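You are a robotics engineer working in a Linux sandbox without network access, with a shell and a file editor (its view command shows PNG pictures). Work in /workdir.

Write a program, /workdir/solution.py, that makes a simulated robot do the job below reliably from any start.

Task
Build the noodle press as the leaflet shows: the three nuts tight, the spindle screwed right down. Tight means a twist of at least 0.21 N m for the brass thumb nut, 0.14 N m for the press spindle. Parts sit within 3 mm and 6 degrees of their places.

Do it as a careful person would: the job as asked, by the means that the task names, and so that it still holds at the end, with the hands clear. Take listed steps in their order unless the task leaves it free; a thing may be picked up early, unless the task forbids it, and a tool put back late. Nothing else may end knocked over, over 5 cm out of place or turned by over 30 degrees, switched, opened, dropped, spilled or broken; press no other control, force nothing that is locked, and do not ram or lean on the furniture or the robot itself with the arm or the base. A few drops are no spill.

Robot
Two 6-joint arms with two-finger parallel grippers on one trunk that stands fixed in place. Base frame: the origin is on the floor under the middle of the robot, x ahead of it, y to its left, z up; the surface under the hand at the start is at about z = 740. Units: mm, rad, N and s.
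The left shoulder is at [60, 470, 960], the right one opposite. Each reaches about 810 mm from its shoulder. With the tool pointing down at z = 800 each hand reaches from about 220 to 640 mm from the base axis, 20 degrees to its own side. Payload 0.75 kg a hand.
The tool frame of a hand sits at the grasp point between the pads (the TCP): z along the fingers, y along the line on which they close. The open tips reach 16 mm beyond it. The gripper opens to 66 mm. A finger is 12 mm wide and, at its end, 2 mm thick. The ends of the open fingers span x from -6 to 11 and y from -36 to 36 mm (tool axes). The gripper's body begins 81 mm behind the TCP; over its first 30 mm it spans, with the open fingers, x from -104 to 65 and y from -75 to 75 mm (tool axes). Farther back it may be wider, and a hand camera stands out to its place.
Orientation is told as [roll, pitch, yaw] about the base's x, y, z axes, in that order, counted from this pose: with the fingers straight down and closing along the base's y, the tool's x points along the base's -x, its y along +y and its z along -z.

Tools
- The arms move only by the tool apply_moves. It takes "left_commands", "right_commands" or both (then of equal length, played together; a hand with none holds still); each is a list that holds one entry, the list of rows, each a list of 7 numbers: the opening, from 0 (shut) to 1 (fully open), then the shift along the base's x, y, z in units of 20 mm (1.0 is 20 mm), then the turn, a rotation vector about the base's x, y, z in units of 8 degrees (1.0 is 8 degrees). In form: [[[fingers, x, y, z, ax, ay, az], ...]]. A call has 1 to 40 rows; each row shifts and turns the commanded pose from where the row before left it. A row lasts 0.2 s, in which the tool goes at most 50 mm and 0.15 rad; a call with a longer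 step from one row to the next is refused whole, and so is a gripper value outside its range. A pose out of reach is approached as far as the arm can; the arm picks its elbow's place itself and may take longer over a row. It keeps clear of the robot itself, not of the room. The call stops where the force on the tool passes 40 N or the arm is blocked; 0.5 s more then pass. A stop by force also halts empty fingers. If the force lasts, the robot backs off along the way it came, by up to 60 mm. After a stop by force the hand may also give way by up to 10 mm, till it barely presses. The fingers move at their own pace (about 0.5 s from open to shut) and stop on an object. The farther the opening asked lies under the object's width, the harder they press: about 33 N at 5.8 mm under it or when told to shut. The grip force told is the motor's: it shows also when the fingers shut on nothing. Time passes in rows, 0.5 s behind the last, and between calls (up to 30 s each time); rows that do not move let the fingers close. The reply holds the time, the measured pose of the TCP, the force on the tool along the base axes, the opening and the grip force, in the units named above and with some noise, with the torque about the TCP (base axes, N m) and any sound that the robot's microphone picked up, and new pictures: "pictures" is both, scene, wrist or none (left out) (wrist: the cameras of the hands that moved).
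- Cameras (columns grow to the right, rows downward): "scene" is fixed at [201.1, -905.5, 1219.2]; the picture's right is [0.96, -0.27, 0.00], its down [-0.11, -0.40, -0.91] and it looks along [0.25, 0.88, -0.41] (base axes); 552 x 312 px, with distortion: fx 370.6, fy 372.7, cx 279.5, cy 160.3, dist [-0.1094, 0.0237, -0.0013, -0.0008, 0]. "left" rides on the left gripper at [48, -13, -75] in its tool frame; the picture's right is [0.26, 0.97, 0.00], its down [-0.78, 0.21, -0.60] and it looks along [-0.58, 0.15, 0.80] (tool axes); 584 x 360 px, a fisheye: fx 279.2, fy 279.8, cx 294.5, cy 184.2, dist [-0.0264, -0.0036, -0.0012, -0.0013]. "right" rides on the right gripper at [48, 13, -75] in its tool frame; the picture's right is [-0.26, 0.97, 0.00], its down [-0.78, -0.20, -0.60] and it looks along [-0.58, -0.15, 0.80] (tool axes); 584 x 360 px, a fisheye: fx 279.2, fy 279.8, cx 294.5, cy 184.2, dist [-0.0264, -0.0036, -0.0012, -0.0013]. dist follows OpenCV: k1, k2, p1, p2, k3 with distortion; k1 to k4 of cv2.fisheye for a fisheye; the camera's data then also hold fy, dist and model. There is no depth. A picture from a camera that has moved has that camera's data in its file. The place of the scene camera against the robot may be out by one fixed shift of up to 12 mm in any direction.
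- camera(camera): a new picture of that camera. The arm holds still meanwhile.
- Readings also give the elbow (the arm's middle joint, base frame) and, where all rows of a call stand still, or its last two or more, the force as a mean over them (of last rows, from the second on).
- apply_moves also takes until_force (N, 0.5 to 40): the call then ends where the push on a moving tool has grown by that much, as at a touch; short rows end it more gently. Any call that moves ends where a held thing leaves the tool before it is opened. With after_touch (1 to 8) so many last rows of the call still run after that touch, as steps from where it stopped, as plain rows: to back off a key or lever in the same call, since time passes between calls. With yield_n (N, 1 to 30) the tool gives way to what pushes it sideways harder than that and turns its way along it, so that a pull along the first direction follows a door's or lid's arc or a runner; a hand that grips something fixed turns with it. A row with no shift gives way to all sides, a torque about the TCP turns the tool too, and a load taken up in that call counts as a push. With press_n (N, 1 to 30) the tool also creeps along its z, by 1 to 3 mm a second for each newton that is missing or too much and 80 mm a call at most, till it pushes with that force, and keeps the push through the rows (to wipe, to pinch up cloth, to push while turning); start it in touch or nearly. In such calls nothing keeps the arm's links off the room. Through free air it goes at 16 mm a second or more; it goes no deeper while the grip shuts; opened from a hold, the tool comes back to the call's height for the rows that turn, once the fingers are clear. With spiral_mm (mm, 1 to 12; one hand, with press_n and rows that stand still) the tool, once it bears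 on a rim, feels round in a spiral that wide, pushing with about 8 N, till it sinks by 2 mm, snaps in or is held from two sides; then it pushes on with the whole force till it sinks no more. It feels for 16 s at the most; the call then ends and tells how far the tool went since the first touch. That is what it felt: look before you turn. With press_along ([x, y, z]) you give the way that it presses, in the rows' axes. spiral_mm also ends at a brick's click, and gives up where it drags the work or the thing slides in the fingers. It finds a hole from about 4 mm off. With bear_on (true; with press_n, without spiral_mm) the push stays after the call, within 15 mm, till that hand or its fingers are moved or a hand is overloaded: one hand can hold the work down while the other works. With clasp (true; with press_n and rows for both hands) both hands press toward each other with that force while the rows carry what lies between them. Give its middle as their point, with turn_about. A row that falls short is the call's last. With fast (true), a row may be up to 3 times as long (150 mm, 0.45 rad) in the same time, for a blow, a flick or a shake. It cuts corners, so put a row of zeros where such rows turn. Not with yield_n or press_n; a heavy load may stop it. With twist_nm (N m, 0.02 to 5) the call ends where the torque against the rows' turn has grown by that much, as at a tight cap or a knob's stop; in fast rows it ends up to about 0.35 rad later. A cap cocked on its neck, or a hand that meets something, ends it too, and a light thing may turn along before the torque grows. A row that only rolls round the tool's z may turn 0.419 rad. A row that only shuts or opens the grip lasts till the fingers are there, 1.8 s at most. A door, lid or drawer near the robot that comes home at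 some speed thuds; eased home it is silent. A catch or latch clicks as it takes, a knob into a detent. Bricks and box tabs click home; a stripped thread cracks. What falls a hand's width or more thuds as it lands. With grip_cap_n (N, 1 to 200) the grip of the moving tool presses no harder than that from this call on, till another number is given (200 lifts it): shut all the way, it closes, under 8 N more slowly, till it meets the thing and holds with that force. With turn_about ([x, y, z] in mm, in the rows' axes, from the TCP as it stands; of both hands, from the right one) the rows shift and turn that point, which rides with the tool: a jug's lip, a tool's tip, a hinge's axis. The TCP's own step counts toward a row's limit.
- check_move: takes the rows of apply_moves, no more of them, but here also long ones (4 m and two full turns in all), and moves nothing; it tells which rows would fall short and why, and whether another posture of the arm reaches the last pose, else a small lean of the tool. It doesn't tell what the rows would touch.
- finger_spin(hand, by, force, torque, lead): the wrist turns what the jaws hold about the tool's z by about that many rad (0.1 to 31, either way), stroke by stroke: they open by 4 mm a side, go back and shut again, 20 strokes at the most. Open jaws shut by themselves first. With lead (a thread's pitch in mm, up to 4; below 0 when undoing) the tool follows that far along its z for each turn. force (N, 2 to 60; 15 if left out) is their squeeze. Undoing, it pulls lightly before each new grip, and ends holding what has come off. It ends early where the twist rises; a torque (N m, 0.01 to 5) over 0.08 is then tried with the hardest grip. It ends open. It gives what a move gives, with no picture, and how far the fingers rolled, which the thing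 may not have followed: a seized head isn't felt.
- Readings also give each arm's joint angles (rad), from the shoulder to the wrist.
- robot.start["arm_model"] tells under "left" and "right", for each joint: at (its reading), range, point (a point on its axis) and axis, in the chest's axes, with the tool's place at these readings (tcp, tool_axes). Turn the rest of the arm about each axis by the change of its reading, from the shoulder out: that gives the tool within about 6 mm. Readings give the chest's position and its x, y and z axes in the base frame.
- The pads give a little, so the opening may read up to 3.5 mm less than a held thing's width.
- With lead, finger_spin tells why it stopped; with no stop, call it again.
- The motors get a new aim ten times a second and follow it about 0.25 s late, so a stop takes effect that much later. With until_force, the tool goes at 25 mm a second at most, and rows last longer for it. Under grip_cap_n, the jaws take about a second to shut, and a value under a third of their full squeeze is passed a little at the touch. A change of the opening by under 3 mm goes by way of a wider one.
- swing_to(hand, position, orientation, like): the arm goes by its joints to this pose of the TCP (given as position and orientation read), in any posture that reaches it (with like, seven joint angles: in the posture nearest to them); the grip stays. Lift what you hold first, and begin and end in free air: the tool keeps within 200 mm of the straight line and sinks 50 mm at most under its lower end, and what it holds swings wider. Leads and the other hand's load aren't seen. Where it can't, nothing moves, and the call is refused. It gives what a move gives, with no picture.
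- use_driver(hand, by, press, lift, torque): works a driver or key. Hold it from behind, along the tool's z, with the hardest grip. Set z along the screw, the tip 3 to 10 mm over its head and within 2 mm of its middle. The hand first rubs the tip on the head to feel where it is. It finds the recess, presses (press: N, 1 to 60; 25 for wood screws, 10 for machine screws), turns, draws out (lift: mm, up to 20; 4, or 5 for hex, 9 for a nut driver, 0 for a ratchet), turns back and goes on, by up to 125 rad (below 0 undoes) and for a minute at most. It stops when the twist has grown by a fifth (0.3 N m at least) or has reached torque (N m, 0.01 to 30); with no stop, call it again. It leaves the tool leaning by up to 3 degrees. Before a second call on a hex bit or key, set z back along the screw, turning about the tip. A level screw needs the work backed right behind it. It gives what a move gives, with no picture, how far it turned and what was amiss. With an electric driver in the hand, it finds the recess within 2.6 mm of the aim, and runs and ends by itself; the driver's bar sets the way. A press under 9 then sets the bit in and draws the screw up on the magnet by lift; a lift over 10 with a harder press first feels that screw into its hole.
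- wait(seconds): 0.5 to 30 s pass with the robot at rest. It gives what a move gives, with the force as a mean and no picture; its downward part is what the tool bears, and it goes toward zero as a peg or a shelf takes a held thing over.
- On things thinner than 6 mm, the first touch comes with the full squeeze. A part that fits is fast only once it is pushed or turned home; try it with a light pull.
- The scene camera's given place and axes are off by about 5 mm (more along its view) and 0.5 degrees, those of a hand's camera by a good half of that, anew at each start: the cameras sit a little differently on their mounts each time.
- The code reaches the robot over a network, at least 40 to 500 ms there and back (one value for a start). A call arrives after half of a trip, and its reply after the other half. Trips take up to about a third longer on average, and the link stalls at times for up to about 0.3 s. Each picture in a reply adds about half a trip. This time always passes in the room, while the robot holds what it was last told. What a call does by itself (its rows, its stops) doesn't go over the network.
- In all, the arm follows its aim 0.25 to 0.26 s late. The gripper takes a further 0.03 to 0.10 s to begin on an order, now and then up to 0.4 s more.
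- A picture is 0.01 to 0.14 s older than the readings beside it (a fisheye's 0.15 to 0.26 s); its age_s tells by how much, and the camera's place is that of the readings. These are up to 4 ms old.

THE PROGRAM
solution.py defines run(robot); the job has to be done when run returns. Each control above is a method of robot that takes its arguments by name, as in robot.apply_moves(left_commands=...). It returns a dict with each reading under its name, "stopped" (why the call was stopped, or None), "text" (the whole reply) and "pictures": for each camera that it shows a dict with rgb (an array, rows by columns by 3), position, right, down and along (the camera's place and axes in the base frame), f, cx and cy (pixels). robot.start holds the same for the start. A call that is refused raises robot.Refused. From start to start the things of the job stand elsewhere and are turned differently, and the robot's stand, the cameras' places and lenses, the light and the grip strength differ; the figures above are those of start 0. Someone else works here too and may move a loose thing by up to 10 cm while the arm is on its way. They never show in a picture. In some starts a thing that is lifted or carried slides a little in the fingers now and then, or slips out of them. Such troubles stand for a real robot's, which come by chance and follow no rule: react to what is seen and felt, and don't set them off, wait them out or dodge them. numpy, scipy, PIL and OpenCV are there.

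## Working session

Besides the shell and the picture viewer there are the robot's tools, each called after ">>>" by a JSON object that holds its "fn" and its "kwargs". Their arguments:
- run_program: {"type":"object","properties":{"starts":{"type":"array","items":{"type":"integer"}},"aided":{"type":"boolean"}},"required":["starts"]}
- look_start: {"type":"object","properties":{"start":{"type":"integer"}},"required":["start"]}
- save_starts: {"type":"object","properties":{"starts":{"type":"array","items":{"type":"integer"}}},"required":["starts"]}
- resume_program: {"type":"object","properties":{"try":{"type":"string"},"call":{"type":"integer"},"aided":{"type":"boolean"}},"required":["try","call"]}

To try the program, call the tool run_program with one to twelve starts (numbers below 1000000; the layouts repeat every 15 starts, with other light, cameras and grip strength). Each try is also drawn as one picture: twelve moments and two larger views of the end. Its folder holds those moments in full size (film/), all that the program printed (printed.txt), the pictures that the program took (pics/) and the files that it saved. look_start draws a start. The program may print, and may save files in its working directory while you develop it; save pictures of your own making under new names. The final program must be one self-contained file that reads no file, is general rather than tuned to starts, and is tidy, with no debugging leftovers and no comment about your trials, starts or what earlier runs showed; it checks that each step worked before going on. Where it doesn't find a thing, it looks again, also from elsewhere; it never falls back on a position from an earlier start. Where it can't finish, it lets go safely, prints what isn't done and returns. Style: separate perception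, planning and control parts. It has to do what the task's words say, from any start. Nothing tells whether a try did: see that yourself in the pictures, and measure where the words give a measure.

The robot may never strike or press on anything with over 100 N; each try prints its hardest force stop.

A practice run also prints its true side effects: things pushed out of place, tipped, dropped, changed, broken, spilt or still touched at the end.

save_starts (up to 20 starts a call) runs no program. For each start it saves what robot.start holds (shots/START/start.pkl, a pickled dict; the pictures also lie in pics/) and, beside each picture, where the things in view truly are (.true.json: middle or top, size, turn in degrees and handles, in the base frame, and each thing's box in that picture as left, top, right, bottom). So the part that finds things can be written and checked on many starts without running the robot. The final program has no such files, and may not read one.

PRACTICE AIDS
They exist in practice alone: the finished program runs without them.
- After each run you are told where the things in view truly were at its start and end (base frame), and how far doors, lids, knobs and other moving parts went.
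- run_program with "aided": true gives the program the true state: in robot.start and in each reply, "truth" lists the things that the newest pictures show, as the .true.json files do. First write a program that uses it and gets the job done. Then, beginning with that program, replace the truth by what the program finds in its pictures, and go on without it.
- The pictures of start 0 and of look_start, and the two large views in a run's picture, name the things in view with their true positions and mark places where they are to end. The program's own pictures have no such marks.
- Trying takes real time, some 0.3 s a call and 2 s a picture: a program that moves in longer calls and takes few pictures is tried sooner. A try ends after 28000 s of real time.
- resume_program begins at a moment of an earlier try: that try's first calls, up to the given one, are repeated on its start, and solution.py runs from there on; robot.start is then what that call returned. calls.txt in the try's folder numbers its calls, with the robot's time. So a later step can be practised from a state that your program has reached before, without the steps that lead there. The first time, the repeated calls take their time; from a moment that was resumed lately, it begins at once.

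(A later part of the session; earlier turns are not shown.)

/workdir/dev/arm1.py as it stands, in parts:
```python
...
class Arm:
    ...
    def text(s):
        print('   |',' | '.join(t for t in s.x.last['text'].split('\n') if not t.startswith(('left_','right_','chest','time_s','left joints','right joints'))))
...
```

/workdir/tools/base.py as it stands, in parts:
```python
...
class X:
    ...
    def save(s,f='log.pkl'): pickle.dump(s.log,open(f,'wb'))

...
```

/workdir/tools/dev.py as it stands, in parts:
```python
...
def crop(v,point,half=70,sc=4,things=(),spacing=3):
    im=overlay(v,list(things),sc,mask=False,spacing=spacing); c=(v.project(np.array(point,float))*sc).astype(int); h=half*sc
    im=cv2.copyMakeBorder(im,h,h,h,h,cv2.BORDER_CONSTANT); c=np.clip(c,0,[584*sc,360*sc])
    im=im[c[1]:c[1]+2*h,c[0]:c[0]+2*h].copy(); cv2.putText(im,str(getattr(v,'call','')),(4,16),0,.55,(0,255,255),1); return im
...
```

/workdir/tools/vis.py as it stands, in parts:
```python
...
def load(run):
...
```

>>> {"fn": "run_program", "kwargs": {"starts": [159,160,161,162,163,164,165,166,167,168,169,170]}}

```text
start 159: the program ran to its end; ended at 1749 s after 740 calls; force stops 0; side effects: none; picture: runs/028_start159/film.png
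truly, at the start (base frame, mm): iron press foot middle [465.0, -100.0, 814.0], turned -90.0 degrees; catch dish middle [351.0, -391.0, 761.0], turned 10.0 degrees; long steel sleeve middle [304.0, 133.0, 780.0], turned -90.0 degrees; short black sleeve middle [531.0, 337.0, 749.0], turned -167.0 degrees; long steel sleeve middle [419.0, 357.0, 770.0], turned 151.0 degrees; short black sleeve middle [381.0, 245.0, 772.0], turned -109.0 degrees; long steel sleeve middle [430.0, 263.0, 780.0], turned 92.0 degrees; short black sleeve middle [319.0, 323.0, 762.0], turned 137.0 degrees; red cup holder middle [537.0, 212.0, 754.0], turned -90.0 degrees; brass noodle cup middle [411.0, -252.0, 775.0], turned 90.0 degrees; piston middle [318.0, -43.0, 771.0], turned -20.0 degrees; blue bridge middle [611.0, -460.0, 762.0], turned -137.0 degrees; brass thumb nut middle [509.0, 28.0, 757.0], turned -149.0 degrees; brass thumb nut middle [418.0, 128.0, 757.0], turned -23.0 degrees; brass thumb nut middle [387.0, 57.0, 757.0], turned 149.0 degrees; press spindle middle [561.0, -272.0, 782.0], turned -21.0 degrees
truly, at the end (base frame, mm): iron press foot middle [364.0, -80.0, 814.0], turned -25.0 degrees; catch dish middle [365.0, -80.0, 764.0], turned -144.0 degrees; long steel sleeve middle [294.0, -86.0, 783.0], turned 5.0 degrees; short black sleeve middle [405.0, -137.0, 843.0], turned 120.0 degrees; long steel sleeve middle [404.0, -137.0, 783.0], turned 98.0 degrees; short black sleeve middle [393.0, -16.0, 843.0], turned -161.0 degrees; long steel sleeve middle [393.0, -16.0, 783.0], turned 77.0 degrees; short black sleeve middle [294.0, -87.0, 843.0], turned -57.0 degrees; red cup holder middle [374.0, -94.0, 817.0], turned -145.0 degrees; brass noodle cup middle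 [364.0, -80.0, 818.0], turned 109.0 degrees; piston middle [364.0, -80.0, 828.0], turned -6.0 degrees; blue bridge middle [374.0, -94.0, 878.0], turned -145.0 degrees; brass thumb nut middle [404.0, -137.0, 883.0], turned -160.0 degrees; brass thumb nut middle [393.0, -16.0, 883.0], turned -62.0 degrees; brass thumb nut middle [294.0, -86.0, 883.0], turned 99.0 degrees; press spindle middle [364.0, -80.0, 894.0], turned -21.0 degrees
The right hand has set a piston aside.
The right hand has put a catch dish in its place.
The left hand has put a long steel sleeve in its place.
The left hand has put a long steel sleeve in its place.
The left hand has set a long steel sleeve aside.
The right hand has put a long steel sleeve in its place.
Setback: the red cup holder does not lie as it did
The left hand has put a red cup holder in its place.
The right hand has put a brass cup in its place.
The right hand has put a piston in its place.
The left hand has put a short black sleeve in its place.
The left hand has put a short black sleeve in its place.
The left hand has set a short black sleeve aside.
The right hand has put a short black sleeve in its place.
The right hand has put a blue bridge in its place.
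The left hand has put a brass thumb nut in its place.
The left hand has put a brass thumb nut in its place.
The right hand has put a brass thumb nut in its place.
A brass thumb nut is home, tightened with 0.37 N m.
A brass thumb nut is home, tightened with 0.36 N m.
A brass thumb nut is home, tightened with 0.32 N m.
The right hand has put a press spindle in its place.
A press spindle is home, tightened with 0.51 N m.
The noodle press is built.

start 160: the program ran to its end; ended at 1787 s after 742 calls; force stops 0; side effects: none; picture: runs/028_start160/film.png
truly, at the start (base frame, mm): iron press foot middle [465.0, 0.0, 814.0], turned -90.0 degrees; catch dish middle [379.0, -385.0, 761.0], turned -77.0 degrees; long steel sleeve middle [426.0, 404.0, 780.0], turned -17.0 degrees; short black sleeve middle [467.0, 422.0, 762.0], turned -19.0 degrees; long steel sleeve middle [367.0, 355.0, 780.0], turned -6.0 degrees; short black sleeve middle [303.0, 0.0, 762.0], turned -17.0 degrees; long steel sleeve middle [297.0, 290.0, 780.0], turned 106.0 degrees; short black sleeve middle [368.0, 181.0, 772.0], turned 119.0 degrees; red cup holder middle [538.0, 312.0, 754.0], turned -90.0 degrees; brass noodle cup middle [308.0, -244.0, 775.0], turned 59.0 degrees; piston middle [327.0, 440.0, 771.0], turned 169.0 degrees; blue bridge middle [552.0, -392.0, 762.0], turned -139.0 degrees; brass thumb nut middle [482.0, 131.0, 757.0], turned 166.0 degrees; brass thumb nut middle [451.0, 204.0, 757.0], turned -126.0 degrees; press spindle middle [478.0, -147.0, 782.0], turned -60.0 degrees; press parts board middle [455.0, 267.0, 751.0], turned -90.0 degrees
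truly, at the end (base frame, mm): iron press foot middle [376.0, -31.0, 814.0], turned -151.0 degrees; catch dish middle [377.0, -29.0, 764.0], turned 152.0 degrees; long steel sleeve middle [412.0, 29.0, 783.0], turned -78.0 degrees; short black sleeve middle [410.0, -92.0, 843.0], turned -76.0 degrees; long steel sleeve middle [305.0, -30.0, 783.0], turned -79.0 degrees; short black sleeve middle [412.0, 30.0, 843.0], turned -7.0 degrees; long steel sleeve middle [410.0, -92.0, 783.0], turned -23.0 degrees; short black sleeve middle [306.0, -30.0, 843.0], turned 79.0 degrees; red cup holder middle [384.0, -46.0, 817.0], turned -151.0 degrees; brass noodle cup middle [376.0, -31.0, 818.0], turned 22.0 degrees; piston middle [376.0, -32.0, 828.0], turned 26.0 degrees; blue bridge middle [384.0, -46.0, 878.0], turned -151.0 degrees; brass thumb nut middle [410.0, -92.0, 883.0], turned 161.0 degrees; brass thumb nut middle [306.0, -30.0, 883.0], turned 148.0 degrees; brass thumb nut middle [412.0, 29.0, 883.0], turned -159.0 degrees; press spindle middle [375.0, -31.0, 894.0], turned 57.0 degrees
The left hand has set a short black sleeve aside.
The right hand has put a catch dish in its place.
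The left hand has put a long steel sleeve in its place.
The left hand has put a long steel sleeve in its place.
The left hand has set a long steel sleeve aside.
The right hand has put a long steel sleeve in its place.
The left hand has put a red cup holder in its place.
Setback: the brass cup does not lie as it did
The right hand has put a brass cup in its place.
The left hand has put a piston in its place.
The left hand has put a short black sleeve in its place.
The left hand has put a short black sleeve in its place.
The left hand has set a short black sleeve aside.
The right hand has put a short black sleeve in its place.
The right hand has put a blue bridge in its place.
The left hand has put a brass thumb nut in its place.
The left hand has put a brass thumb nut in its place.
The left hand has set a brass thumb nut aside.
The right hand has put a brass thumb nut in its place.
A brass thumb nut is home, tightened with 0.34 N m.
A brass thumb nut is home, tightened with 0.36 N m.
A brass thumb nut is home, tightened with 0.33 N m.
The right hand has put a press spindle in its place.
A press spindle is home, tightened with 0.35 N m.
The noodle press is built.

start 161: the program ran to its end; ended at 1733 s after 731 calls; force stops 0; side effects: none; picture: runs/028_start161/film.png
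truly, at the start (base frame, mm): iron press foot middle [465.0, -100.0, 814.0], turned -90.0 degrees; catch dish middle [396.0, -463.0, 761.0], turned -12.0 degrees; long steel sleeve middle [367.0, 327.0, 770.0], turned -46.0 degrees; short black sleeve middle [305.0, 146.0, 772.0], turned 130.0 degrees; long steel sleeve middle [472.0, 116.0, 780.0], turned 105.0 degrees; short black sleeve middle [329.0, 91.0, 772.0], turned 81.0 degrees; long steel sleeve middle [390.0, 276.0, 780.0], turned 10.0 degrees; short black sleeve middle [327.0, 334.0, 762.0], turned -155.0 degrees; red cup holder middle [525.0, 291.0, 754.0], turned 51.0 degrees; brass noodle cup middle [329.0, -299.0, 775.0], turned 116.0 degrees; piston middle [388.0, 47.0, 781.0], turned 32.0 degrees; blue bridge middle [596.0, -423.0, 762.0], turned -179.0 degrees; brass thumb nut middle [583.0, 133.0, 757.0], turned 7.0 degrees; brass thumb nut middle [513.0, 28.0, 757.0], turned 39.0 degrees; brass thumb nut middle [450.0, 67.0, 757.0], turned -90.0 degrees; press spindle middle [562.0, -269.0, 782.0], turned -135.0 degrees
truly, at the end (base frame, mm): iron press foot middle [364.0, -115.0, 814.0], turned -167.0 degrees; catch dish middle [365.0, -114.0, 764.0], turned 24.0 degrees; long steel sleeve middle [380.0, -184.0, 783.0], turned -94.0 degrees; short black sleeve middle [297.0, -95.0, 843.0], turned 11.0 degrees; long steel sleeve middle [297.0, -94.0, 783.0], turned 73.0 degrees; short black sleeve middle [380.0, -183.0, 843.0], turned 46.0 degrees; long steel sleeve middle [415.0, -67.0, 783.0], turned -126.0 degrees; short black sleeve middle [415.0, -67.0, 843.0], turned 52.0 degrees; red cup holder middle [376.0, -104.0, 817.0], turned -47.0 degrees; brass noodle cup middle [364.0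, -116.0, 818.0], turned 119.0 degrees; piston middle [363.0, -116.0, 828.0], turned 32.0 degrees; blue bridge middle [368.0, -132.0, 878.0], turned -167.0 degrees; brass thumb nut middle [415.0, -67.0, 883.0], turned -21.0 degrees; brass thumb nut middle [297.0, -95.0, 883.0], turned 7.0 degrees; brass thumb nut middle [380.0, -183.0, 883.0], turned -112.0 degrees; press spindle middle [364.0, -115.0, 894.0], turned -42.0 degrees
The right hand has put a catch dish in its place.
The left hand has put a long steel sleeve in its place.
The left hand has put a long steel sleeve in its place.
The left hand has set a long steel sleeve aside.
The right hand has put a long steel sleeve in its place.
The left hand has put a red cup holder in its place.
The right hand has put a brass cup in its place.
The right hand has put a piston in its place.
The right hand has put a short black sleeve in its place.
The left hand has put a short black sleeve in its place.
The left hand has put a short black sleeve in its place.
The right hand has put a blue bridge in its place.
The left hand has put a brass thumb nut in its place.
The left hand has put a brass thumb nut in its place.
The right hand has put a brass thumb nut in its place.
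A brass thumb nut is home, tightened with 0.32 N m.
A brass thumb nut is home, tightened with 0.32 N m.
A brass thumb nut is home, tightened with 0.32 N m.
The right hand has put a press spindle in its place.
A press spindle is home, tightened with 0.55 N m.
The noodle press is built.

start 162: the program ran to its end; ended at 1765 s after 776 calls; force stops 0; side effects: none; picture: runs/028_start162/film.png
truly, at the start (base frame, mm): iron press foot middle [528.0, -91.0, 814.0], turned -95.0 degrees; catch dish middle [316.0, -452.0, 761.0], turned -83.0 degrees; long steel sleeve middle [436.0, 198.0, 780.0], turned 162.0 degrees; short black sleeve middle [353.0, -4.0, 749.0], turned 180.0 degrees; long steel sleeve middle [314.0, -78.0, 770.0], turned -123.0 degrees; short black sleeve middle [366.0, 124.0, 772.0], turned -72.0 degrees; long steel sleeve middle [382.0, -86.0, 770.0], turned -32.0 degrees; short black sleeve middle [316.0, 289.0, 772.0], turned -138.0 degrees; red cup holder middle [623.0, 260.0, 754.0], turned -58.0 degrees; brass noodle cup middle [345.0, -330.0, 775.0], turned -53.0 degrees; piston middle [301.0, 139.0, 781.0], turned -2.0 degrees; blue bridge middle [518.0, -385.0, 762.0], turned 170.0 degrees; brass thumb nut middle [590.0, 96.0, 757.0], turned 63.0 degrees; brass thumb nut middle [521.0, 132.0, 757.0], turned -10.0 degrees; brass thumb nut middle [450.0, 67.0, 757.0], turned -90.0 degrees; press spindle middle [517.0, -277.0, 782.0], turned -90.0 degrees
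truly, at the end (base frame, mm): iron press foot middle [355.0, -95.0, 814.0], turned -172.0 degrees; catch dish middle [353.0, -94.0, 764.0], turned -79.0 degrees; long steel sleeve middle [409.0, -52.0, 783.0], turned -162.0 degrees; short black sleeve middle [364.0, -164.0, 843.0], turned 43.0 degrees; long steel sleeve middle [364.0, -164.0, 783.0], turned -122.0 degrees; short black sleeve middle [289.0, -69.0, 843.0], turned -81.0 degrees; long steel sleeve middle [290.0, -69.0, 783.0], turned -27.0 degrees; short black sleeve middle [410.0, -52.0, 843.0], turned -29.0 degrees; red cup holder middle [339.0, -88.0, 817.0], turned 68.0 degrees; brass noodle cup middle [356.0, -95.0, 818.0], turned -57.0 degrees; piston middle [356.0, -94.0, 828.0], turned 25.0 degrees; blue bridge middle [357.0, -113.0, 878.0], turned -172.0 degrees; brass thumb nut middle [365.0, -164.0, 883.0], turned -123.0 degrees; brass thumb nut middle [290.0, -69.0, 883.0], turned -38.0 degrees; brass thumb nut middle [410.0, -52.0, 883.0], turned -34.0 degrees; press spindle middle [354.0, -95.0, 894.0], turned -50.0 degrees
The right hand has set a long steel sleeve aside.
The right hand has set a long steel sleeve aside.
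The right hand has set a short black sleeve aside.
The right hand has put a catch dish in its place.
The right hand has put a long steel sleeve in its place.
The right hand has put a long steel sleeve in its place.
The left hand has put a long steel sleeve in its place.
Setback: the left arm was stopped in row 6 (left hand): the held thing left the tool; the commanded pose is now the measured one
The right hand has put a red cup holder in its place.
Setback: the brass cup does not lie as it did
The right hand has put a brass cup in its place.
The right hand has put a piston in its place.
The right hand has put a short black sleeve in its place.
The left hand has put a short black sleeve in its place.
The left hand has put a short black sleeve in its place.
The right hand has put a blue bridge in its place.
The left hand has put a brass thumb nut in its place.
The left hand has put a brass thumb nut in its place.
The left hand has set a brass thumb nut aside.
The right hand has put a brass thumb nut in its place.
A brass thumb nut is home, tightened with 0.35 N m.
A brass thumb nut is home, tightened with 0.33 N m.
A brass thumb nut is home, tightened with 0.38 N m.
The right hand has put a press spindle in its place.
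A press spindle is home, tightened with 0.37 N m.
The noodle press is built.

start 163: the program ran to its end; ended at 1798 s after 818 calls; force stops 0; side effects: none; picture: runs/028_start163/film.png
truly, at the start (base frame, mm): iron press foot middle [485.0, -104.0, 814.0], turned -84.0 degrees; catch dish middle [417.0, -516.0, 760.0], turned -92.0 degrees; long steel sleeve middle [385.0, 347.0, 770.0], turned -60.0 degrees; short black sleeve middle [398.0, 249.0, 772.0], turned -22.0 degrees; long steel sleeve middle [333.0, 18.0, 770.0], turned -103.0 degrees; short black sleeve middle [290.0, -47.0, 762.0], turned -86.0 degrees; long steel sleeve middle [308.0, 282.0, 780.0], turned 104.0 degrees; short black sleeve middle [408.0, 287.0, 772.0], turned -26.0 degrees; red cup holder middle [536.0, 247.0, 754.0], turned 58.0 degrees; brass noodle cup middle [362.0, -274.0, 775.0], turned 48.0 degrees; piston middle [320.0, -161.0, 771.0], turned -108.0 degrees; blue bridge middle [636.0, -432.0, 760.0], turned -133.0 degrees; brass thumb nut middle [545.0, 114.0, 757.0], turned 53.0 degrees; brass thumb nut middle [525.0, 46.0, 757.0], turned 152.0 degrees; brass thumb nut middle [454.0, 90.0, 757.0], turned 77.0 degrees; press spindle middle [560.0, -264.0, 782.0], turned 98.0 degrees
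truly, at the end (base frame, mm): iron press foot middle [348.0, -112.0, 814.0], turned -172.0 degrees; catch dish middle [348.0, -111.0, 764.0], turned -50.0 degrees; long steel sleeve middle [283.0, -86.0, 783.0], turned -138.0 degrees; short black sleeve middle [357.0, -181.0, 843.0], turned 147.0 degrees; long steel sleeve middle [357.0, -182.0, 783.0], turned -123.0 degrees; short black sleeve middle [282.0, -86.0, 843.0], turned -85.0 degrees; long steel sleeve middle [403.0, -69.0, 783.0], turned -11.0 degrees; short black sleeve middle [403.0, -69.0, 843.0], turned -163.0 degrees; red cup holder middle [361.0, -101.0, 817.0], turned -52.0 degrees; brass noodle cup middle [348.0, -111.0, 818.0], turned 36.0 degrees; piston middle [348.0, -112.0, 828.0], turned -73.0 degrees; blue bridge middle [361.0, -101.0, 878.0], turned -52.0 degrees; brass thumb nut middle [358.0, -182.0, 883.0], turned 36.0 degrees; brass thumb nut middle [403.0, -69.0, 883.0], turned 122.0 degrees; brass thumb nut middle [283.0, -86.0, 883.0], turned 32.0 degrees; press spindle middle [347.0, -112.0, 894.0], turned 140.0 degrees
The right hand has set a short black sleeve aside.
The right hand has set a piston aside.
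The right hand has set a long steel sleeve aside.
The right hand has put a catch dish in its place.
The right hand has put a long steel sleeve in its place.
The left hand has put a long steel sleeve in its place.
Setback: the left arm was stopped in row 10 (left hand): the held thing left the tool; the commanded pose is now the measured one
The left hand has put a long steel sleeve in its place.
The left hand has put a red cup holder in its place.
The right hand has put a brass cup in its place.
The right hand has put a piston in its place.
Setback: the short black sleeve does not sit in its place
Setback: the left arm was stopped in row 14 (left hand): the held thing left the tool; the commanded pose is now the measured one
The left hand has put a short black sleeve in its place.
The left hand has set a short black sleeve aside.
The right hand has put a short black sleeve in its place.
Setback: the right arm was stopped in row 11 (right hand): the held thing left the tool; the commanded pose is now the measured one
The right hand has put a blue bridge in its place.
The left hand has put a brass thumb nut in its place.
The left hand has put a brass thumb nut in its place.
The left hand has set a brass thumb nut aside.
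The right hand has put a brass thumb nut in its place.
A brass thumb nut is home, tightened with 0.36 N m.
A brass thumb nut is home, tightened with 0.32 N m.
A brass thumb nut is home, tightened with 0.35 N m.
The right hand has put a press spindle in its place.
A press spindle is home, tightened with 0.44 N m.
The noodle press is built.

start 164: the program ran to its end; ended at 1706 s after 687 calls; force stops 0; side effects: none; picture: runs/028_start164/film.png
truly, at the start (base frame, mm): iron press foot middle [493.0, -98.0, 814.0], turned 89.0 degrees; catch dish middle [359.0, -420.0, 761.0], turned 103.0 degrees; long steel sleeve middle [628.0, 170.0, 770.0], turned 26.0 degrees; short black sleeve middle [423.0, 325.0, 762.0], turned 149.0 degrees; long steel sleeve middle [358.0, -36.0, 770.0], turned 15.0 degrees; short black sleeve middle [302.0, -23.0, 762.0], turned -110.0 degrees; long steel sleeve middle [299.0, 176.0, 780.0], turned -67.0 degrees; short black sleeve middle [490.0, 55.0, 772.0], turned -121.0 degrees; red cup holder middle [530.0, 218.0, 754.0], turned -90.0 degrees; brass noodle cup middle [338.0, -254.0, 775.0], turned -5.0 degrees; piston middle [320.0, 38.0, 781.0], turned 168.0 degrees; blue bridge middle [518.0, -452.0, 762.0], turned -83.0 degrees; brass thumb nut middle [599.0, 115.0, 757.0], turned -81.0 degrees; brass thumb nut middle [486.0, 111.0, 757.0], turned -1.0 degrees; brass thumb nut middle [443.0, 72.0, 757.0], turned -90.0 degrees; press spindle middle [473.0, -280.0, 782.0], turned 120.0 degrees
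truly, at the end (base frame, mm): iron press foot middle [359.0, -92.0, 814.0], turned 79.0 degrees; catch dish middle [360.0, -92.0, 764.0], turned 77.0 degrees; short black sleeve middle [405.0, -39.0, 843.0], turned -132.0 degrees; long steel sleeve middle [291.0, -79.0, 783.0], turned 0.0 degrees; short black sleeve middle [382.0, -159.0, 843.0], turned -126.0 degrees; long steel sleeve middle [382.0, -158.0, 783.0], turned 27.0 degrees; short black sleeve middle [291.0, -79.0, 843.0], turned -141.0 degrees; red cup holder middle [370.0, -80.0, 817.0], turned -41.0 degrees; brass noodle cup middle [359.0, -93.0, 818.0], turned 34.0 degrees; piston middle [359.0, -93.0, 828.0], turned 168.0 degrees; blue bridge middle [342.0, -89.0, 878.0], turned 79.0 degrees; brass thumb nut middle [382.0, -158.0, 883.0], turned 126.0 degrees; brass thumb nut middle [291.0, -79.0, 883.0], turned -14.0 degrees; brass thumb nut middle [405.0, -39.0, 883.0], turned -12.0 degrees; press spindle middle [359.0, -92.0, 894.0], turned 138.0 degrees; press parts board middle [455.0, -367.0, 756.0], turned -90.0 degrees
The right hand has set a long steel sleeve aside.
The right hand has set a short black sleeve aside.
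The right hand has put a catch dish in its place.
The right hand has put a long steel sleeve in its place.
The left hand has put a long steel sleeve in its place.
The right hand has put a long steel sleeve in its place.
The left hand has put a red cup holder in its place.
The right hand has put a brass cup in its place.
The right hand has put a piston in its place.
The right hand has put a short black sleeve in its place.
The left hand has put a short black sleeve in its place.
The left hand has put a short black sleeve in its place.
The right hand has put a blue bridge in its place.
The left hand has put a brass thumb nut in its place.
The left hand has put a brass thumb nut in its place.
The left hand has set a brass thumb nut aside.
The right hand has put a brass thumb nut in its place.
A brass thumb nut is home, tightened with 0.32 N m.
A brass thumb nut is home, tightened with 0.32 N m.
A brass thumb nut is home, tightened with 0.35 N m.
The right hand has put a press spindle in its place.
A press spindle is home, tightened with 0.33 N m.
The noodle press is built.

start 165: the program ran to its end; ended at 1799 s after 776 calls; force stops 0; side effects: none; picture: runs/028_start165/film.png
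truly, at the start (base frame, mm): iron press foot middle [475.0, 5.0, 814.0], turned -89.0 degrees; catch dish middle [375.0, -298.0, 761.0], turned 93.0 degrees; long steel sleeve middle [434.0, 130.0, 780.0], turned -10.0 degrees; short black sleeve middle [311.0, 367.0, 772.0], turned -113.0 degrees; long steel sleeve middle [478.0, 160.0, 780.0], turned 1.0 degrees; short black sleeve middle [318.0, 212.0, 772.0], turned -77.0 degrees; long steel sleeve middle [665.0, 203.0, 749.0], turned 90.0 degrees; short black sleeve middle [535.0, 169.0, 772.0], turned -28.0 degrees; red cup holder middle [542.0, 387.0, 754.0], turned -138.0 degrees; brass noodle cup middle [369.0, -415.0, 773.0], turned 146.0 degrees; piston middle [317.0, 431.0, 776.0], turned -110.0 degrees; blue bridge middle [540.0, -347.0, 762.0], turned -147.0 degrees; brass thumb nut middle [529.0, 260.0, 757.0], turned 90.0 degrees; brass thumb nut middle [458.0, 200.0, 757.0], turned 76.0 degrees; brass thumb nut middle [384.0, 163.0, 757.0], turned 104.0 degrees; press spindle middle [462.0, -161.0, 782.0], turned 161.0 degrees
truly, at the end (base frame, mm): iron press foot middle [365.0, 16.0, 814.0], turned -27.0 degrees; catch dish middle [365.0, 15.0, 764.0], turned -54.0 degrees; short black sleeve middle [403.0, -43.0, 843.0], turned 133.0 degrees; long steel sleeve middle [296.0, 13.0, 783.0], turned -3.0 degrees; short black sleeve middle [295.0, 13.0, 843.0], turned -95.0 degrees; long steel sleeve middle [403.0, -43.0, 783.0], turned 22.0 degrees; short black sleeve middle [397.0, 79.0, 843.0], turned -83.0 degrees; red cup holder middle [375.0, 1.0, 817.0], turned -147.0 degrees; brass noodle cup middle [366.0, 16.0, 818.0], turned -21.0 degrees; piston middle [365.0, 15.0, 828.0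], turned -42.0 degrees; blue bridge middle [347.0, 15.0, 878.0], turned 93.0 degrees; brass thumb nut middle [397.0, 79.0, 883.0], turned 11.0 degrees; brass thumb nut middle [295.0, 13.0, 883.0], turned 51.0 degrees; brass thumb nut middle [403.0, -43.0, 883.0], turned 85.0 degrees; press spindle middle [365.0, 16.0, 894.0], turned 126.0 degrees; press parts board middle [454.0, 270.0, 751.0], turned -90.0 degrees
The right hand has put a catch dish in its place.
The left hand has put a long steel sleeve in its place.
The left hand has put a long steel sleeve in its place.
Setback: the long steel sleeve does not lie as it did
The left hand has set a long steel sleeve aside.
The left hand has put a long steel sleeve in its place.
The left hand has put a red cup holder in its place.
Setback: the fingers missed the brass cup
The right hand has put a brass cup in its place.
Setback: the left arm was stopped in row 8 (left hand): the held thing left the tool; the commanded pose is now the measured one
The left hand has put a piston in its place.
The left hand has put a short black sleeve in its place.
The left hand has put a short black sleeve in its place.
The left hand has put a short black sleeve in its place.
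The right hand has put a blue bridge in its place.
The left hand has put a brass thumb nut in its place.
The left hand has put a brass thumb nut in its place.
Setback: the left arm was stopped in row 10 (left hand): the held thing left the tool; the commanded pose is now the measured one
The left hand has put a brass thumb nut in its place.
A brass thumb nut is home, tightened with 0.37 N m.
A brass thumb nut is home, tightened with 0.33 N m.
A brass thumb nut is home, tightened with 0.39 N m.
The right hand has put a press spindle in its place.
A press spindle is home, tightened with 0.32 N m.
The noodle press is built.

start 166: the program ran to its end; ended at 1927 s after 781 calls; force stops 0; side effects: none; picture: runs/028_start166/film.png
truly, at the start (base frame, mm): iron press foot middle [465.0, 0.0, 814.0], turned -90.0 degrees; catch dish middle [339.0, -316.0, 761.0], turned 74.0 degrees; long steel sleeve middle [525.0, 202.0, 780.0], turned 52.0 degrees; short black sleeve middle [343.0, 50.0, 762.0], turned 175.0 degrees; long steel sleeve middle [306.0, 319.0, 780.0], turned -145.0 degrees; short black sleeve middle [288.0, 153.0, 772.0], turned 115.0 degrees; long steel sleeve middle [608.0, 42.0, 770.0], turned -46.0 degrees; short black sleeve middle [305.0, 18.0, 762.0], turned -10.0 degrees; red cup holder middle [528.0, 399.0, 754.0], turned -105.0 degrees; brass noodle cup middle [383.0, -186.0, 775.0], turned -101.0 degrees; piston middle [364.0, 174.0, 781.0], turned -93.0 degrees; blue bridge middle [525.0, -382.0, 762.0], turned -29.0 degrees; brass thumb nut middle [479.0, 190.0, 757.0], turned 152.0 degrees; brass thumb nut middle [464.0, 255.0, 757.0], turned -57.0 degrees; brass thumb nut middle [423.0, 162.0, 757.0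], turned 54.0 degrees; press spindle middle [480.0, -169.0, 782.0], turned 21.0 degrees
truly, at the end (base frame, mm): iron press foot middle [374.0, -42.0, 814.0], turned -146.0 degrees; catch dish middle [374.0, -41.0, 764.0], turned -59.0 degrees; long steel sleeve middle [404.0, 21.0, 783.0], turned 28.0 degrees; short black sleeve middle [413.0, -101.0, 843.0], turned 133.0 degrees; long steel sleeve middle [304.0, -48.0, 783.0], turned -102.0 degrees; short black sleeve middle [404.0, 21.0, 843.0], turned 160.0 degrees; long steel sleeve middle [414.0, -100.0, 783.0], turned 46.0 degrees; short black sleeve middle [304.0, -47.0, 843.0], turned 34.0 degrees; red cup holder middle [384.0, -57.0, 817.0], turned -145.0 degrees; brass noodle cup middle [374.0, -42.0, 818.0], turned -163.0 degrees; piston middle [374.0, -43.0, 828.0], turned 108.0 degrees; blue bridge middle [382.0, -26.0, 878.0], turned -26.0 degrees; brass thumb nut middle [404.0, 21.0, 883.0], turned 105.0 degrees; brass thumb nut middle [414.0, -100.0, 883.0], turned -115.0 degrees; brass thumb nut middle [304.0, -48.0, 883.0], turned 27.0 degrees; press spindle middle [374.0, -42.0, 894.0], turned 10.0 degrees
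The left hand has set a short black sleeve aside.
The left hand has set a short black sleeve aside.
The right hand has put a catch dish in its place.
The left hand has put a long steel sleeve in its place.
The left hand has put a long steel sleeve in its place.
The left hand has set a long steel sleeve aside.
The right hand has put a long steel sleeve in its place.
The left hand has put a red cup holder in its place.
The right hand has put a brass cup in its place.
The left hand has put a piston in its place.
The left hand has put a short black sleeve in its place.
The right hand has put a short black sleeve in its place.
The left hand has put a short black sleeve in its place.
The right hand has put a blue bridge in its place.
The left hand has put a brass thumb nut in its place.
The left hand has put a brass thumb nut in its place.
The left hand has set a brass thumb nut aside.
The right hand has put a brass thumb nut in its place.
A brass thumb nut is home, tightened with 0.36 N m.
A brass thumb nut is home, tightened with 0.38 N m.
A brass thumb nut is home, tightened with 0.34 N m.
The right hand has put a press spindle in its place.
A press spindle is home, tightened with 0.53 N m.
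The noodle press is built.

start 167: the program ran to its end; ended at 1702 s after 723 calls; force stops 0; side effects: none; picture: runs/028_start167/film.png
truly, at the start (base frame, mm): iron press foot middle [415.0, -50.0, 814.0], turned -90.0 degrees; catch dish middle [274.0, -429.0, 761.0], turned -62.0 degrees; long steel sleeve middle [288.0, 184.0, 780.0], turned 116.0 degrees; short black sleeve middle [470.0, 375.0, 762.0], turned 133.0 degrees; long steel sleeve middle [388.0, 200.0, 780.0], turned -79.0 degrees; short black sleeve middle [343.0, 114.0, 772.0], turned -61.0 degrees; long steel sleeve middle [274.0, 356.0, 780.0], turned -56.0 degrees; short black sleeve middle [391.0, 322.0, 772.0], turned 36.0 degrees; red cup holder middle [488.0, 262.0, 754.0], turned -90.0 degrees; brass noodle cup middle [255.0, -245.0, 775.0], turned 28.0 degrees; piston middle [382.0, 389.0, 771.0], turned -134.0 degrees; blue bridge middle [461.0, -364.0, 762.0], turned 17.0 degrees; brass thumb nut middle [562.0, 145.0, 757.0], turned -25.0 degrees; brass thumb nut middle [482.0, 128.0, 757.0], turned -5.0 degrees; brass thumb nut middle [416.0, 152.0, 757.0], turned 3.0 degrees; press spindle middle [504.0, -213.0, 782.0], turned 30.0 degrees
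truly, at the end (base frame, mm): iron press foot middle [383.0, -37.0, 814.0], turned -119.0 degrees; catch dish middle [383.0, -35.0, 764.0], turned 76.0 degrees; long steel sleeve middle [323.0, -73.0, 783.0], turned -123.0 degrees; short black sleeve middle [444.0, -71.0, 843.0], turned 44.0 degrees; short black sleeve middle [323.0, -73.0, 843.0], turned -70.0 degrees; long steel sleeve middle [444.0, -72.0, 783.0], turned -132.0 degrees; short black sleeve middle [383.0, 33.0, 843.0], turned -9.0 degrees; red cup holder middle [369.0, -46.0, 817.0], turned 121.0 degrees; brass noodle cup middle [384.0, -37.0, 818.0], turned -42.0 degrees; piston middle [385.0, -38.0, 828.0], turned -36.0 degrees; blue bridge middle [383.0, -19.0, 878.0], turned 1.0 degrees; brass thumb nut middle [323.0, -73.0, 883.0], turned -45.0 degrees; brass thumb nut middle [444.0, -71.0, 883.0], turned -67.0 degrees; brass thumb nut middle [382.0, 33.0, 883.0], turned -35.0 degrees; press spindle middle [384.0, -36.0, 894.0], turned 134.0 degrees; press parts board middle [380.0, -322.0, 756.0], turned -90.0 degrees
The right hand has put a catch dish in its place.
The left hand has put a long steel sleeve in its place.
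The left hand has put a long steel sleeve in its place.
The left hand has set a long steel sleeve aside.
The right hand has put a long steel sleeve in its place.
The left hand has put a red cup holder in its place.
The right hand has put a brass cup in its place.
The left hand has put a piston in its place.
The left hand has put a short black sleeve in its place.
The left hand has put a short black sleeve in its place.
The left hand has set a short black sleeve aside.
The right hand has put a short black sleeve in its place.
The right hand has put a blue bridge in its place.
The left hand has put a brass thumb nut in its place.
The left hand has put a brass thumb nut in its place.
The left hand has set a brass thumb nut aside.
The right hand has put a brass thumb nut in its place.
A brass thumb nut is home, tightened with 0.32 N m.
A brass thumb nut is home, tightened with 0.35 N m.
A brass thumb nut is home, tightened with 0.32 N m.
The right hand has put a press spindle in its place.
A press spindle is home, tightened with 0.66 N m.
The noodle press is built.

start 168: the program ran to its end; ended at 1493 s after 723 calls; force stops 0; side effects: none; picture: runs/028_start168/film.png
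truly, at the start (base frame, mm): iron press foot middle [475.0, -14.0, 814.0], turned -91.0 degrees; catch dish middle [362.0, -403.0, 761.0], turned 125.0 degrees; long steel sleeve middle [302.0, 426.0, 770.0], turned -12.0 degrees; short black sleeve middle [370.0, 293.0, 772.0], turned -96.0 degrees; long steel sleeve middle [418.0, 417.0, 770.0], turned 69.0 degrees; short black sleeve middle [295.0, 289.0, 772.0], turned -47.0 degrees; long steel sleeve middle [597.0, 114.0, 770.0], turned -84.0 degrees; short black sleeve middle [615.0, 75.0, 762.0], turned -100.0 degrees; red cup holder middle [539.0, 269.0, 754.0], turned 178.0 degrees; brass noodle cup middle [407.0, -175.0, 775.0], turned 34.0 degrees; piston middle [307.0, 368.0, 781.0], turned 177.0 degrees; blue bridge middle [606.0, -391.0, 762.0], turned -103.0 degrees; brass thumb nut middle [580.0, 167.0, 757.0], turned -90.0 degrees; brass thumb nut middle [521.0, 130.0, 757.0], turned 26.0 degrees; brass thumb nut middle [450.0, 167.0, 757.0], turned -90.0 degrees; press spindle middle [540.0, -172.0, 782.0], turned -90.0 degrees
truly, at the end (base frame, mm): iron press foot middle [369.0, 22.0, 814.0], turned -34.0 degrees; catch dish middle [370.0, 23.0, 764.0], turned -21.0 degrees; long steel sleeve middle [409.0, 80.0, 783.0], turned -54.0 degrees; short black sleeve middle [409.0, 80.0, 843.0], turned -124.0 degrees; long steel sleeve middle [299.0, 27.0, 783.0], turned 20.0 degrees; short black sleeve middle [300.0, 27.0, 843.0], turned -57.0 degrees; long steel sleeve middle [399.0, -41.0, 783.0], turned -58.0 degrees; short black sleeve middle [400.0, -41.0, 843.0], turned -74.0 degrees; red cup holder middle [351.0, 23.0, 817.0], turned 86.0 degrees; brass noodle cup middle [368.0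, 22.0, 818.0], turned 84.0 degrees; piston middle [368.0, 23.0, 828.0], turned -107.0 degrees; blue bridge middle [379.0, 36.0, 878.0], turned -34.0 degrees; brass thumb nut middle [400.0, -41.0, 883.0], turned -134.0 degrees; brass thumb nut middle [408.0, 80.0, 883.0], turned 4.0 degrees; brass thumb nut middle [299.0, 27.0, 883.0], turned -79.0 degrees; press spindle middle [369.0, 22.0, 894.0], turned -56.0 degrees
The right hand has put a catch dish in its place.
The left hand has put a long steel sleeve in its place.
The left hand has put a long steel sleeve in its place.
The left hand has put a long steel sleeve in its place.
The left hand has put a red cup holder in its place.
The right hand has put a brass cup in its place.
The left hand has put a piston in its place.
The left hand has put a short black sleeve in its place.
The left hand has put a short black sleeve in its place.
The left hand has put a short black sleeve in its place.
The right hand has put a blue bridge in its place.
The left hand has put a brass thumb nut in its place.
The left hand has put a brass thumb nut in its place.
Setback: the left arm was stopped in row 12 (left hand): the held thing left the tool; the commanded pose is now the measured one
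The left hand has put a brass thumb nut in its place.
A brass thumb nut is home, tightened with 0.33 N m.
A brass thumb nut is home, tightened with 0.36 N m.
A brass thumb nut is home, tightened with 0.34 N m.
The right hand has put a press spindle in its place.
A press spindle is home, tightened with 0.48 N m.
The noodle press is built.

start 169: the program ran to its end; ended at 1604 s after 777 calls; force stops 0; side effects: none; picture: runs/028_start169/film.png
truly, at the start (base frame, mm): iron press foot middle [465.0, 0.0, 814.0], turned -90.0 degrees; catch dish middle [386.0, -418.0, 761.0], turned 9.0 degrees; long steel sleeve middle [409.0, 277.0, 780.0], turned -56.0 degrees; short black sleeve middle [301.0, 257.0, 772.0], turned 141.0 degrees; long steel sleeve middle [473.0, 452.0, 749.0], turned 174.0 degrees; short black sleeve middle [361.0, 354.0, 772.0], turned -47.0 degrees; long steel sleeve middle [301.0, 415.0, 770.0], turned -60.0 degrees; short black sleeve middle [314.0, 330.0, 772.0], turned -170.0 degrees; red cup holder middle [554.0, 322.0, 754.0], turned -7.0 degrees; brass noodle cup middle [322.0, -216.0, 775.0], turned -144.0 degrees; piston middle [312.0, 33.0, 771.0], turned 69.0 degrees; blue bridge middle [559.0, -381.0, 762.0], turned -73.0 degrees; brass thumb nut middle [610.0, 131.0, 750.0], turned -150.0 degrees; brass thumb nut middle [518.0, 209.0, 757.0], turned 144.0 degrees; brass thumb nut middle [439.0, 134.0, 757.0], turned 83.0 degrees; press spindle middle [532.0, -152.0, 782.0], turned -68.0 degrees
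truly, at the end (base frame, mm): iron press foot middle [383.0, -31.0, 814.0], turned -145.0 degrees; catch dish middle [381.0, -32.0, 764.0], turned -158.0 degrees; short black sleeve middle [313.0, -36.0, 843.0], turned 70.0 degrees; long steel sleeve middle [423.0, -89.0, 783.0], turned -70.0 degrees; short black sleeve middle [413.0, 33.0, 843.0], turned -122.0 degrees; long steel sleeve middle [313.0, -36.0, 783.0], turned 177.0 degrees; short black sleeve middle [422.0, -89.0, 843.0], turned 152.0 degrees; red cup holder middle [393.0, -45.0, 817.0], turned -145.0 degrees; brass noodle cup middle [383.0, -31.0, 818.0], turned 143.0 degrees; piston middle [383.0, -32.0, 828.0], turned -155.0 degrees; blue bridge middle [393.0, -46.0, 878.0], turned -146.0 degrees; brass thumb nut middle [423.0, -89.0, 883.0], turned 94.0 degrees; brass thumb nut middle [413.0, 32.0, 883.0], turned 112.0 degrees; brass thumb nut middle [313.0, -36.0, 883.0], turned 75.0 degrees; press spindle middle [383.0, -31.0, 894.0], turned -64.0 degrees; press parts board middle [440.0, -274.0, 756.0], turned -85.0 degrees
The left hand has set a piston aside.
The right hand has put a catch dish in its place.
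The left hand has put a long steel sleeve in its place.
The left hand has put a long steel sleeve in its place.
The left hand has set a long steel sleeve aside.
The right hand has put a long steel sleeve in its place.
The left hand has put a red cup holder in its place.
The right hand has put a brass cup in its place.
The left hand has put a piston in its place.
The left hand has put a short black sleeve in its place.
The left hand has put a short black sleeve in its place.
The left hand has set a short black sleeve aside.
The right hand has put a short black sleeve in its place.
The right hand has put a blue bridge in its place.
The left hand has put a brass thumb nut in its place.
The left hand has put a brass thumb nut in its place.
The left hand has set a brass thumb nut aside.
The right hand has put a brass thumb nut in its place.
A brass thumb nut is home, tightened with 0.33 N m.
A brass thumb nut is home, tightened with 0.34 N m.
A brass thumb nut is home, tightened with 0.34 N m.
The right hand has put a press spindle in its place.
A press spindle is home, tightened with 0.37 N m.
The noodle press is built.

start 170: the program ran to its end; ended at 1873 s after 741 calls; force stops 0; side effects: none; picture: runs/028_start170/film.png
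truly, at the start (base frame, mm): iron press foot middle [457.0, -188.0, 814.0], turned -88.0 degrees; catch dish middle [384.0, -574.0, 761.0], turned 3.0 degrees; long steel sleeve middle [545.0, 66.0, 780.0], turned 11.0 degrees; short black sleeve middle [414.0, 223.0, 762.0], turned 80.0 degrees; long steel sleeve middle [321.0, 245.0, 749.0], turned -2.0 degrees; short black sleeve middle [326.0, -169.0, 762.0], turned 147.0 degrees; long steel sleeve middle [327.0, -103.0, 770.0], turned 107.0 degrees; short black sleeve middle [608.0, 74.0, 772.0], turned 158.0 degrees; red cup holder middle [518.0, 188.0, 754.0], turned -174.0 degrees; brass noodle cup middle [359.0, -352.0, 775.0], turned 93.0 degrees; piston middle [408.0, -28.0, 781.0], turned 150.0 degrees; blue bridge middle [530.0, -517.0, 762.0], turned -177.0 degrees; brass thumb nut middle [607.0, -125.0, 747.0], turned -168.0 degrees; brass thumb nut middle [527.0, 6.0, 757.0], turned -134.0 degrees; brass thumb nut middle [457.0, 62.0, 757.0], turned 98.0 degrees; press spindle middle [475.0, -392.0, 782.0], turned 108.0 degrees
truly, at the end (base frame, mm): iron press foot middle [352.0, -162.0, 814.0], turned -70.0 degrees; catch dish middle [352.0, -162.0, 764.0], turned 110.0 degrees; long steel sleeve middle [340.0, -231.0, 783.0], turned -20.0 degrees; short black sleeve middle [339.0, -231.0, 843.0], turned 39.0 degrees; long steel sleeve middle [417.0, -137.0, 783.0], turned 157.0 degrees; short black sleeve middle [297.0, -117.0, 843.0], turned 145.0 degrees; long steel sleeve middle [298.0, -117.0, 783.0], turned 92.0 degrees; short black sleeve middle [417.0, -138.0, 843.0], turned -133.0 degrees; red cup holder middle [368.0, -155.0, 817.0], turned -70.0 degrees; brass noodle cup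 middle [352.0, -161.0, 818.0], turned 85.0 degrees; piston middle [352.0, -161.0, 828.0], turned 112.0 degrees; blue bridge middle [368.0, -156.0, 878.0], turned -70.0 degrees; brass thumb nut middle [298.0, -117.0, 883.0], turned -166.0 degrees; brass thumb nut middle [417.0, -137.0, 883.0], turned 173.0 degrees; brass thumb nut middle [340.0, -231.0, 883.0], turned 58.0 degrees; press spindle middle [352.0, -162.0, 894.0], turned 136.0 degrees
The right hand has set a short black sleeve aside.
The right hand has set a long steel sleeve aside.
The right hand has put a catch dish in its place.
The right hand has put a long steel sleeve in its place.
The left hand has set a long steel sleeve aside.
The right hand has put a long steel sleeve in its place.
The left hand has set a long steel sleeve aside.
The right hand has put a long steel sleeve in its place.
The left hand has set a red cup holder aside.
The left hand has put a red cup holder in its place.
The right hand has put a brass cup in its place.
The right hand has put a piston in its place.
The right hand has put a short black sleeve in its place.
The left hand has set a short black sleeve aside.
The right hand has put a short black sleeve in its place.
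The left hand has set a short black sleeve aside.
The right hand has put a short black sleeve in its place.
The right hand has put a blue bridge in its place.
The right hand has put a brass thumb nut in its place.
The right hand has put a brass thumb nut in its place.
The right hand has put a brass thumb nut in its place.
A brass thumb nut is home, tightened with 0.38 N m.
A brass thumb nut is home, tightened with 0.35 N m.
A brass thumb nut is home, tightened with 0.36 N m.
The right hand has put a press spindle in its place.
A press spindle is home, tightened with 0.45 N m.
The noodle press is built.
```

```bash
cd /workdir; md5sum solution.py; python - <<'E'
from PIL import Image, ImageDraw
import glob, os, json, numpy as np
# end views of all twelve
ims=[]
for s in range(159,171):
    fs=sorted(glob.glob(f'runs/028_start{s}/film/*.png'))
    if s==159: print([os.path.basename(f) for f in fs], Image.open(fs[-1]).size, Image.open(f'runs/028_start{s}/film.png').size)
print(json.load(open(sorted(glob.glob('runs/028_start164/pics/*left.json'))[20])))
E
```

```text
2ead40844948316b2a1df276e5bebf0d  solution.py
['00_0s.png', '01_49s.png', '02_123s.png', '03_214s.png', '04_298s.png', '05_415s.png', '06_580s.png', '07_802s.png', '08_1048s.png', '09_1291s.png', '10_1508s.png', '11_1749s.png'] (640, 400) (1280, 1000)
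{'position': [255.7, -29.4, 1008.3], 'right': [0.8476, 0.5307, 0.0011], 'down': [0.3507, -0.5615, 0.7495], 'along': [0.3984, -0.6349, -0.662], 'f': 279.2, 'cx': 294.5, 'cy': 184.2, 'fy': 279.8, 'dist': [-0.0264, -0.0036, -0.0012, -0.0013], 'model': 'fisheye', 'age_s': 0.227}
```

View /workdir/runs/028_start163/film.png

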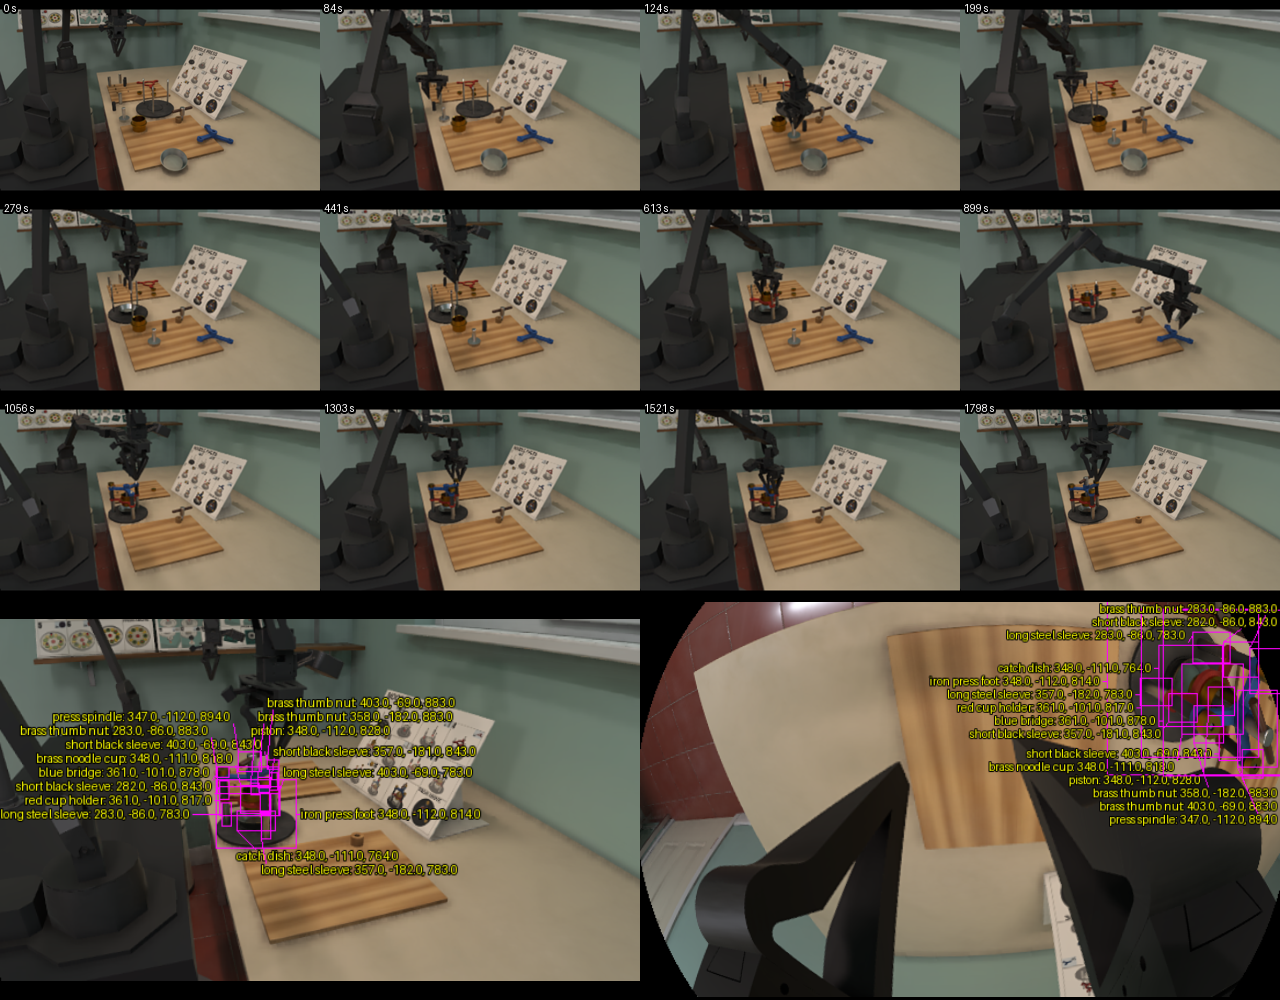

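```bash
cd /workdir; python - <<'E'
from PIL import Image, ImageDraw
import glob, os, json, numpy as np
rods={164:(405,-39),165:(397,79),167:(383,33),169:(413,33)}
def proj(c,p):
    d=np.array(p,float)-c['position']; v=np.array([d@c['right'],d@c['down'],d@c['along']])
    r=np.hypot(*v[:2]); th=np.arctan2(r,v[2]); k=c['dist']; t=th*(1+k[0]*th**2+k[1]*th**4+k[2]*th**6+k[3]*th**8)
    return c['cx']+c['f']*t*v[0]/r, c['cy']+c['fy']*t*v[1]/r, np.linalg.norm(d)
sheet=Image.new('RGB',(6*290,4*290))
for row,(s,(x,y)) in enumerate(rods.items()):
    L=[]
    for f in sorted(glob.glob(f'runs/028_start{s}/pics/*.json')):
        if 'scene' in f: continue
        c=json.load(open(f)); u,v,d=proj(c,(x,y,783)); n=int(os.path.basename(f)[:3])
        if 60<u<520 and 15<v<150 and d<330 and 130<n<480: L.append((n,f,u,v))
    pick=[L[int(i)] for i in np.linspace(0,len(L)-1,6)]
    for col,(n,f,u,v) in enumerate(pick):
        im=Image.open(f[:-4]+'png').convert('RGB').crop((int(u)-72,int(v)-62,int(u)+73,int(v)+83)).resize((290,290),Image.BICUBIC)
        ImageDraw.Draw(im).text((4,4),f'{s} {os.path.basename(f)[:-5]}',fill=(0,255,0))
        sheet.paste(im,(col*290,row*290))
sheet.save('/tmp/sleeves028.png')
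ends=Image.new('RGB',(4*440,3*400))
for i,s in enumerate(range(159,171)):
    im=Image.open(sorted(glob.glob(f'runs/028_start{s}/film/*.png'))[-1]).convert('RGB').crop((120,0,560,400))
    ImageDraw.Draw(im).text((4,24),str(s),fill=(0,255,0)); ends.paste(im,((i%4)*440,(i//4)*400))
ends.save('/tmp/ends028.png')
E
```

```text
(no output)
```

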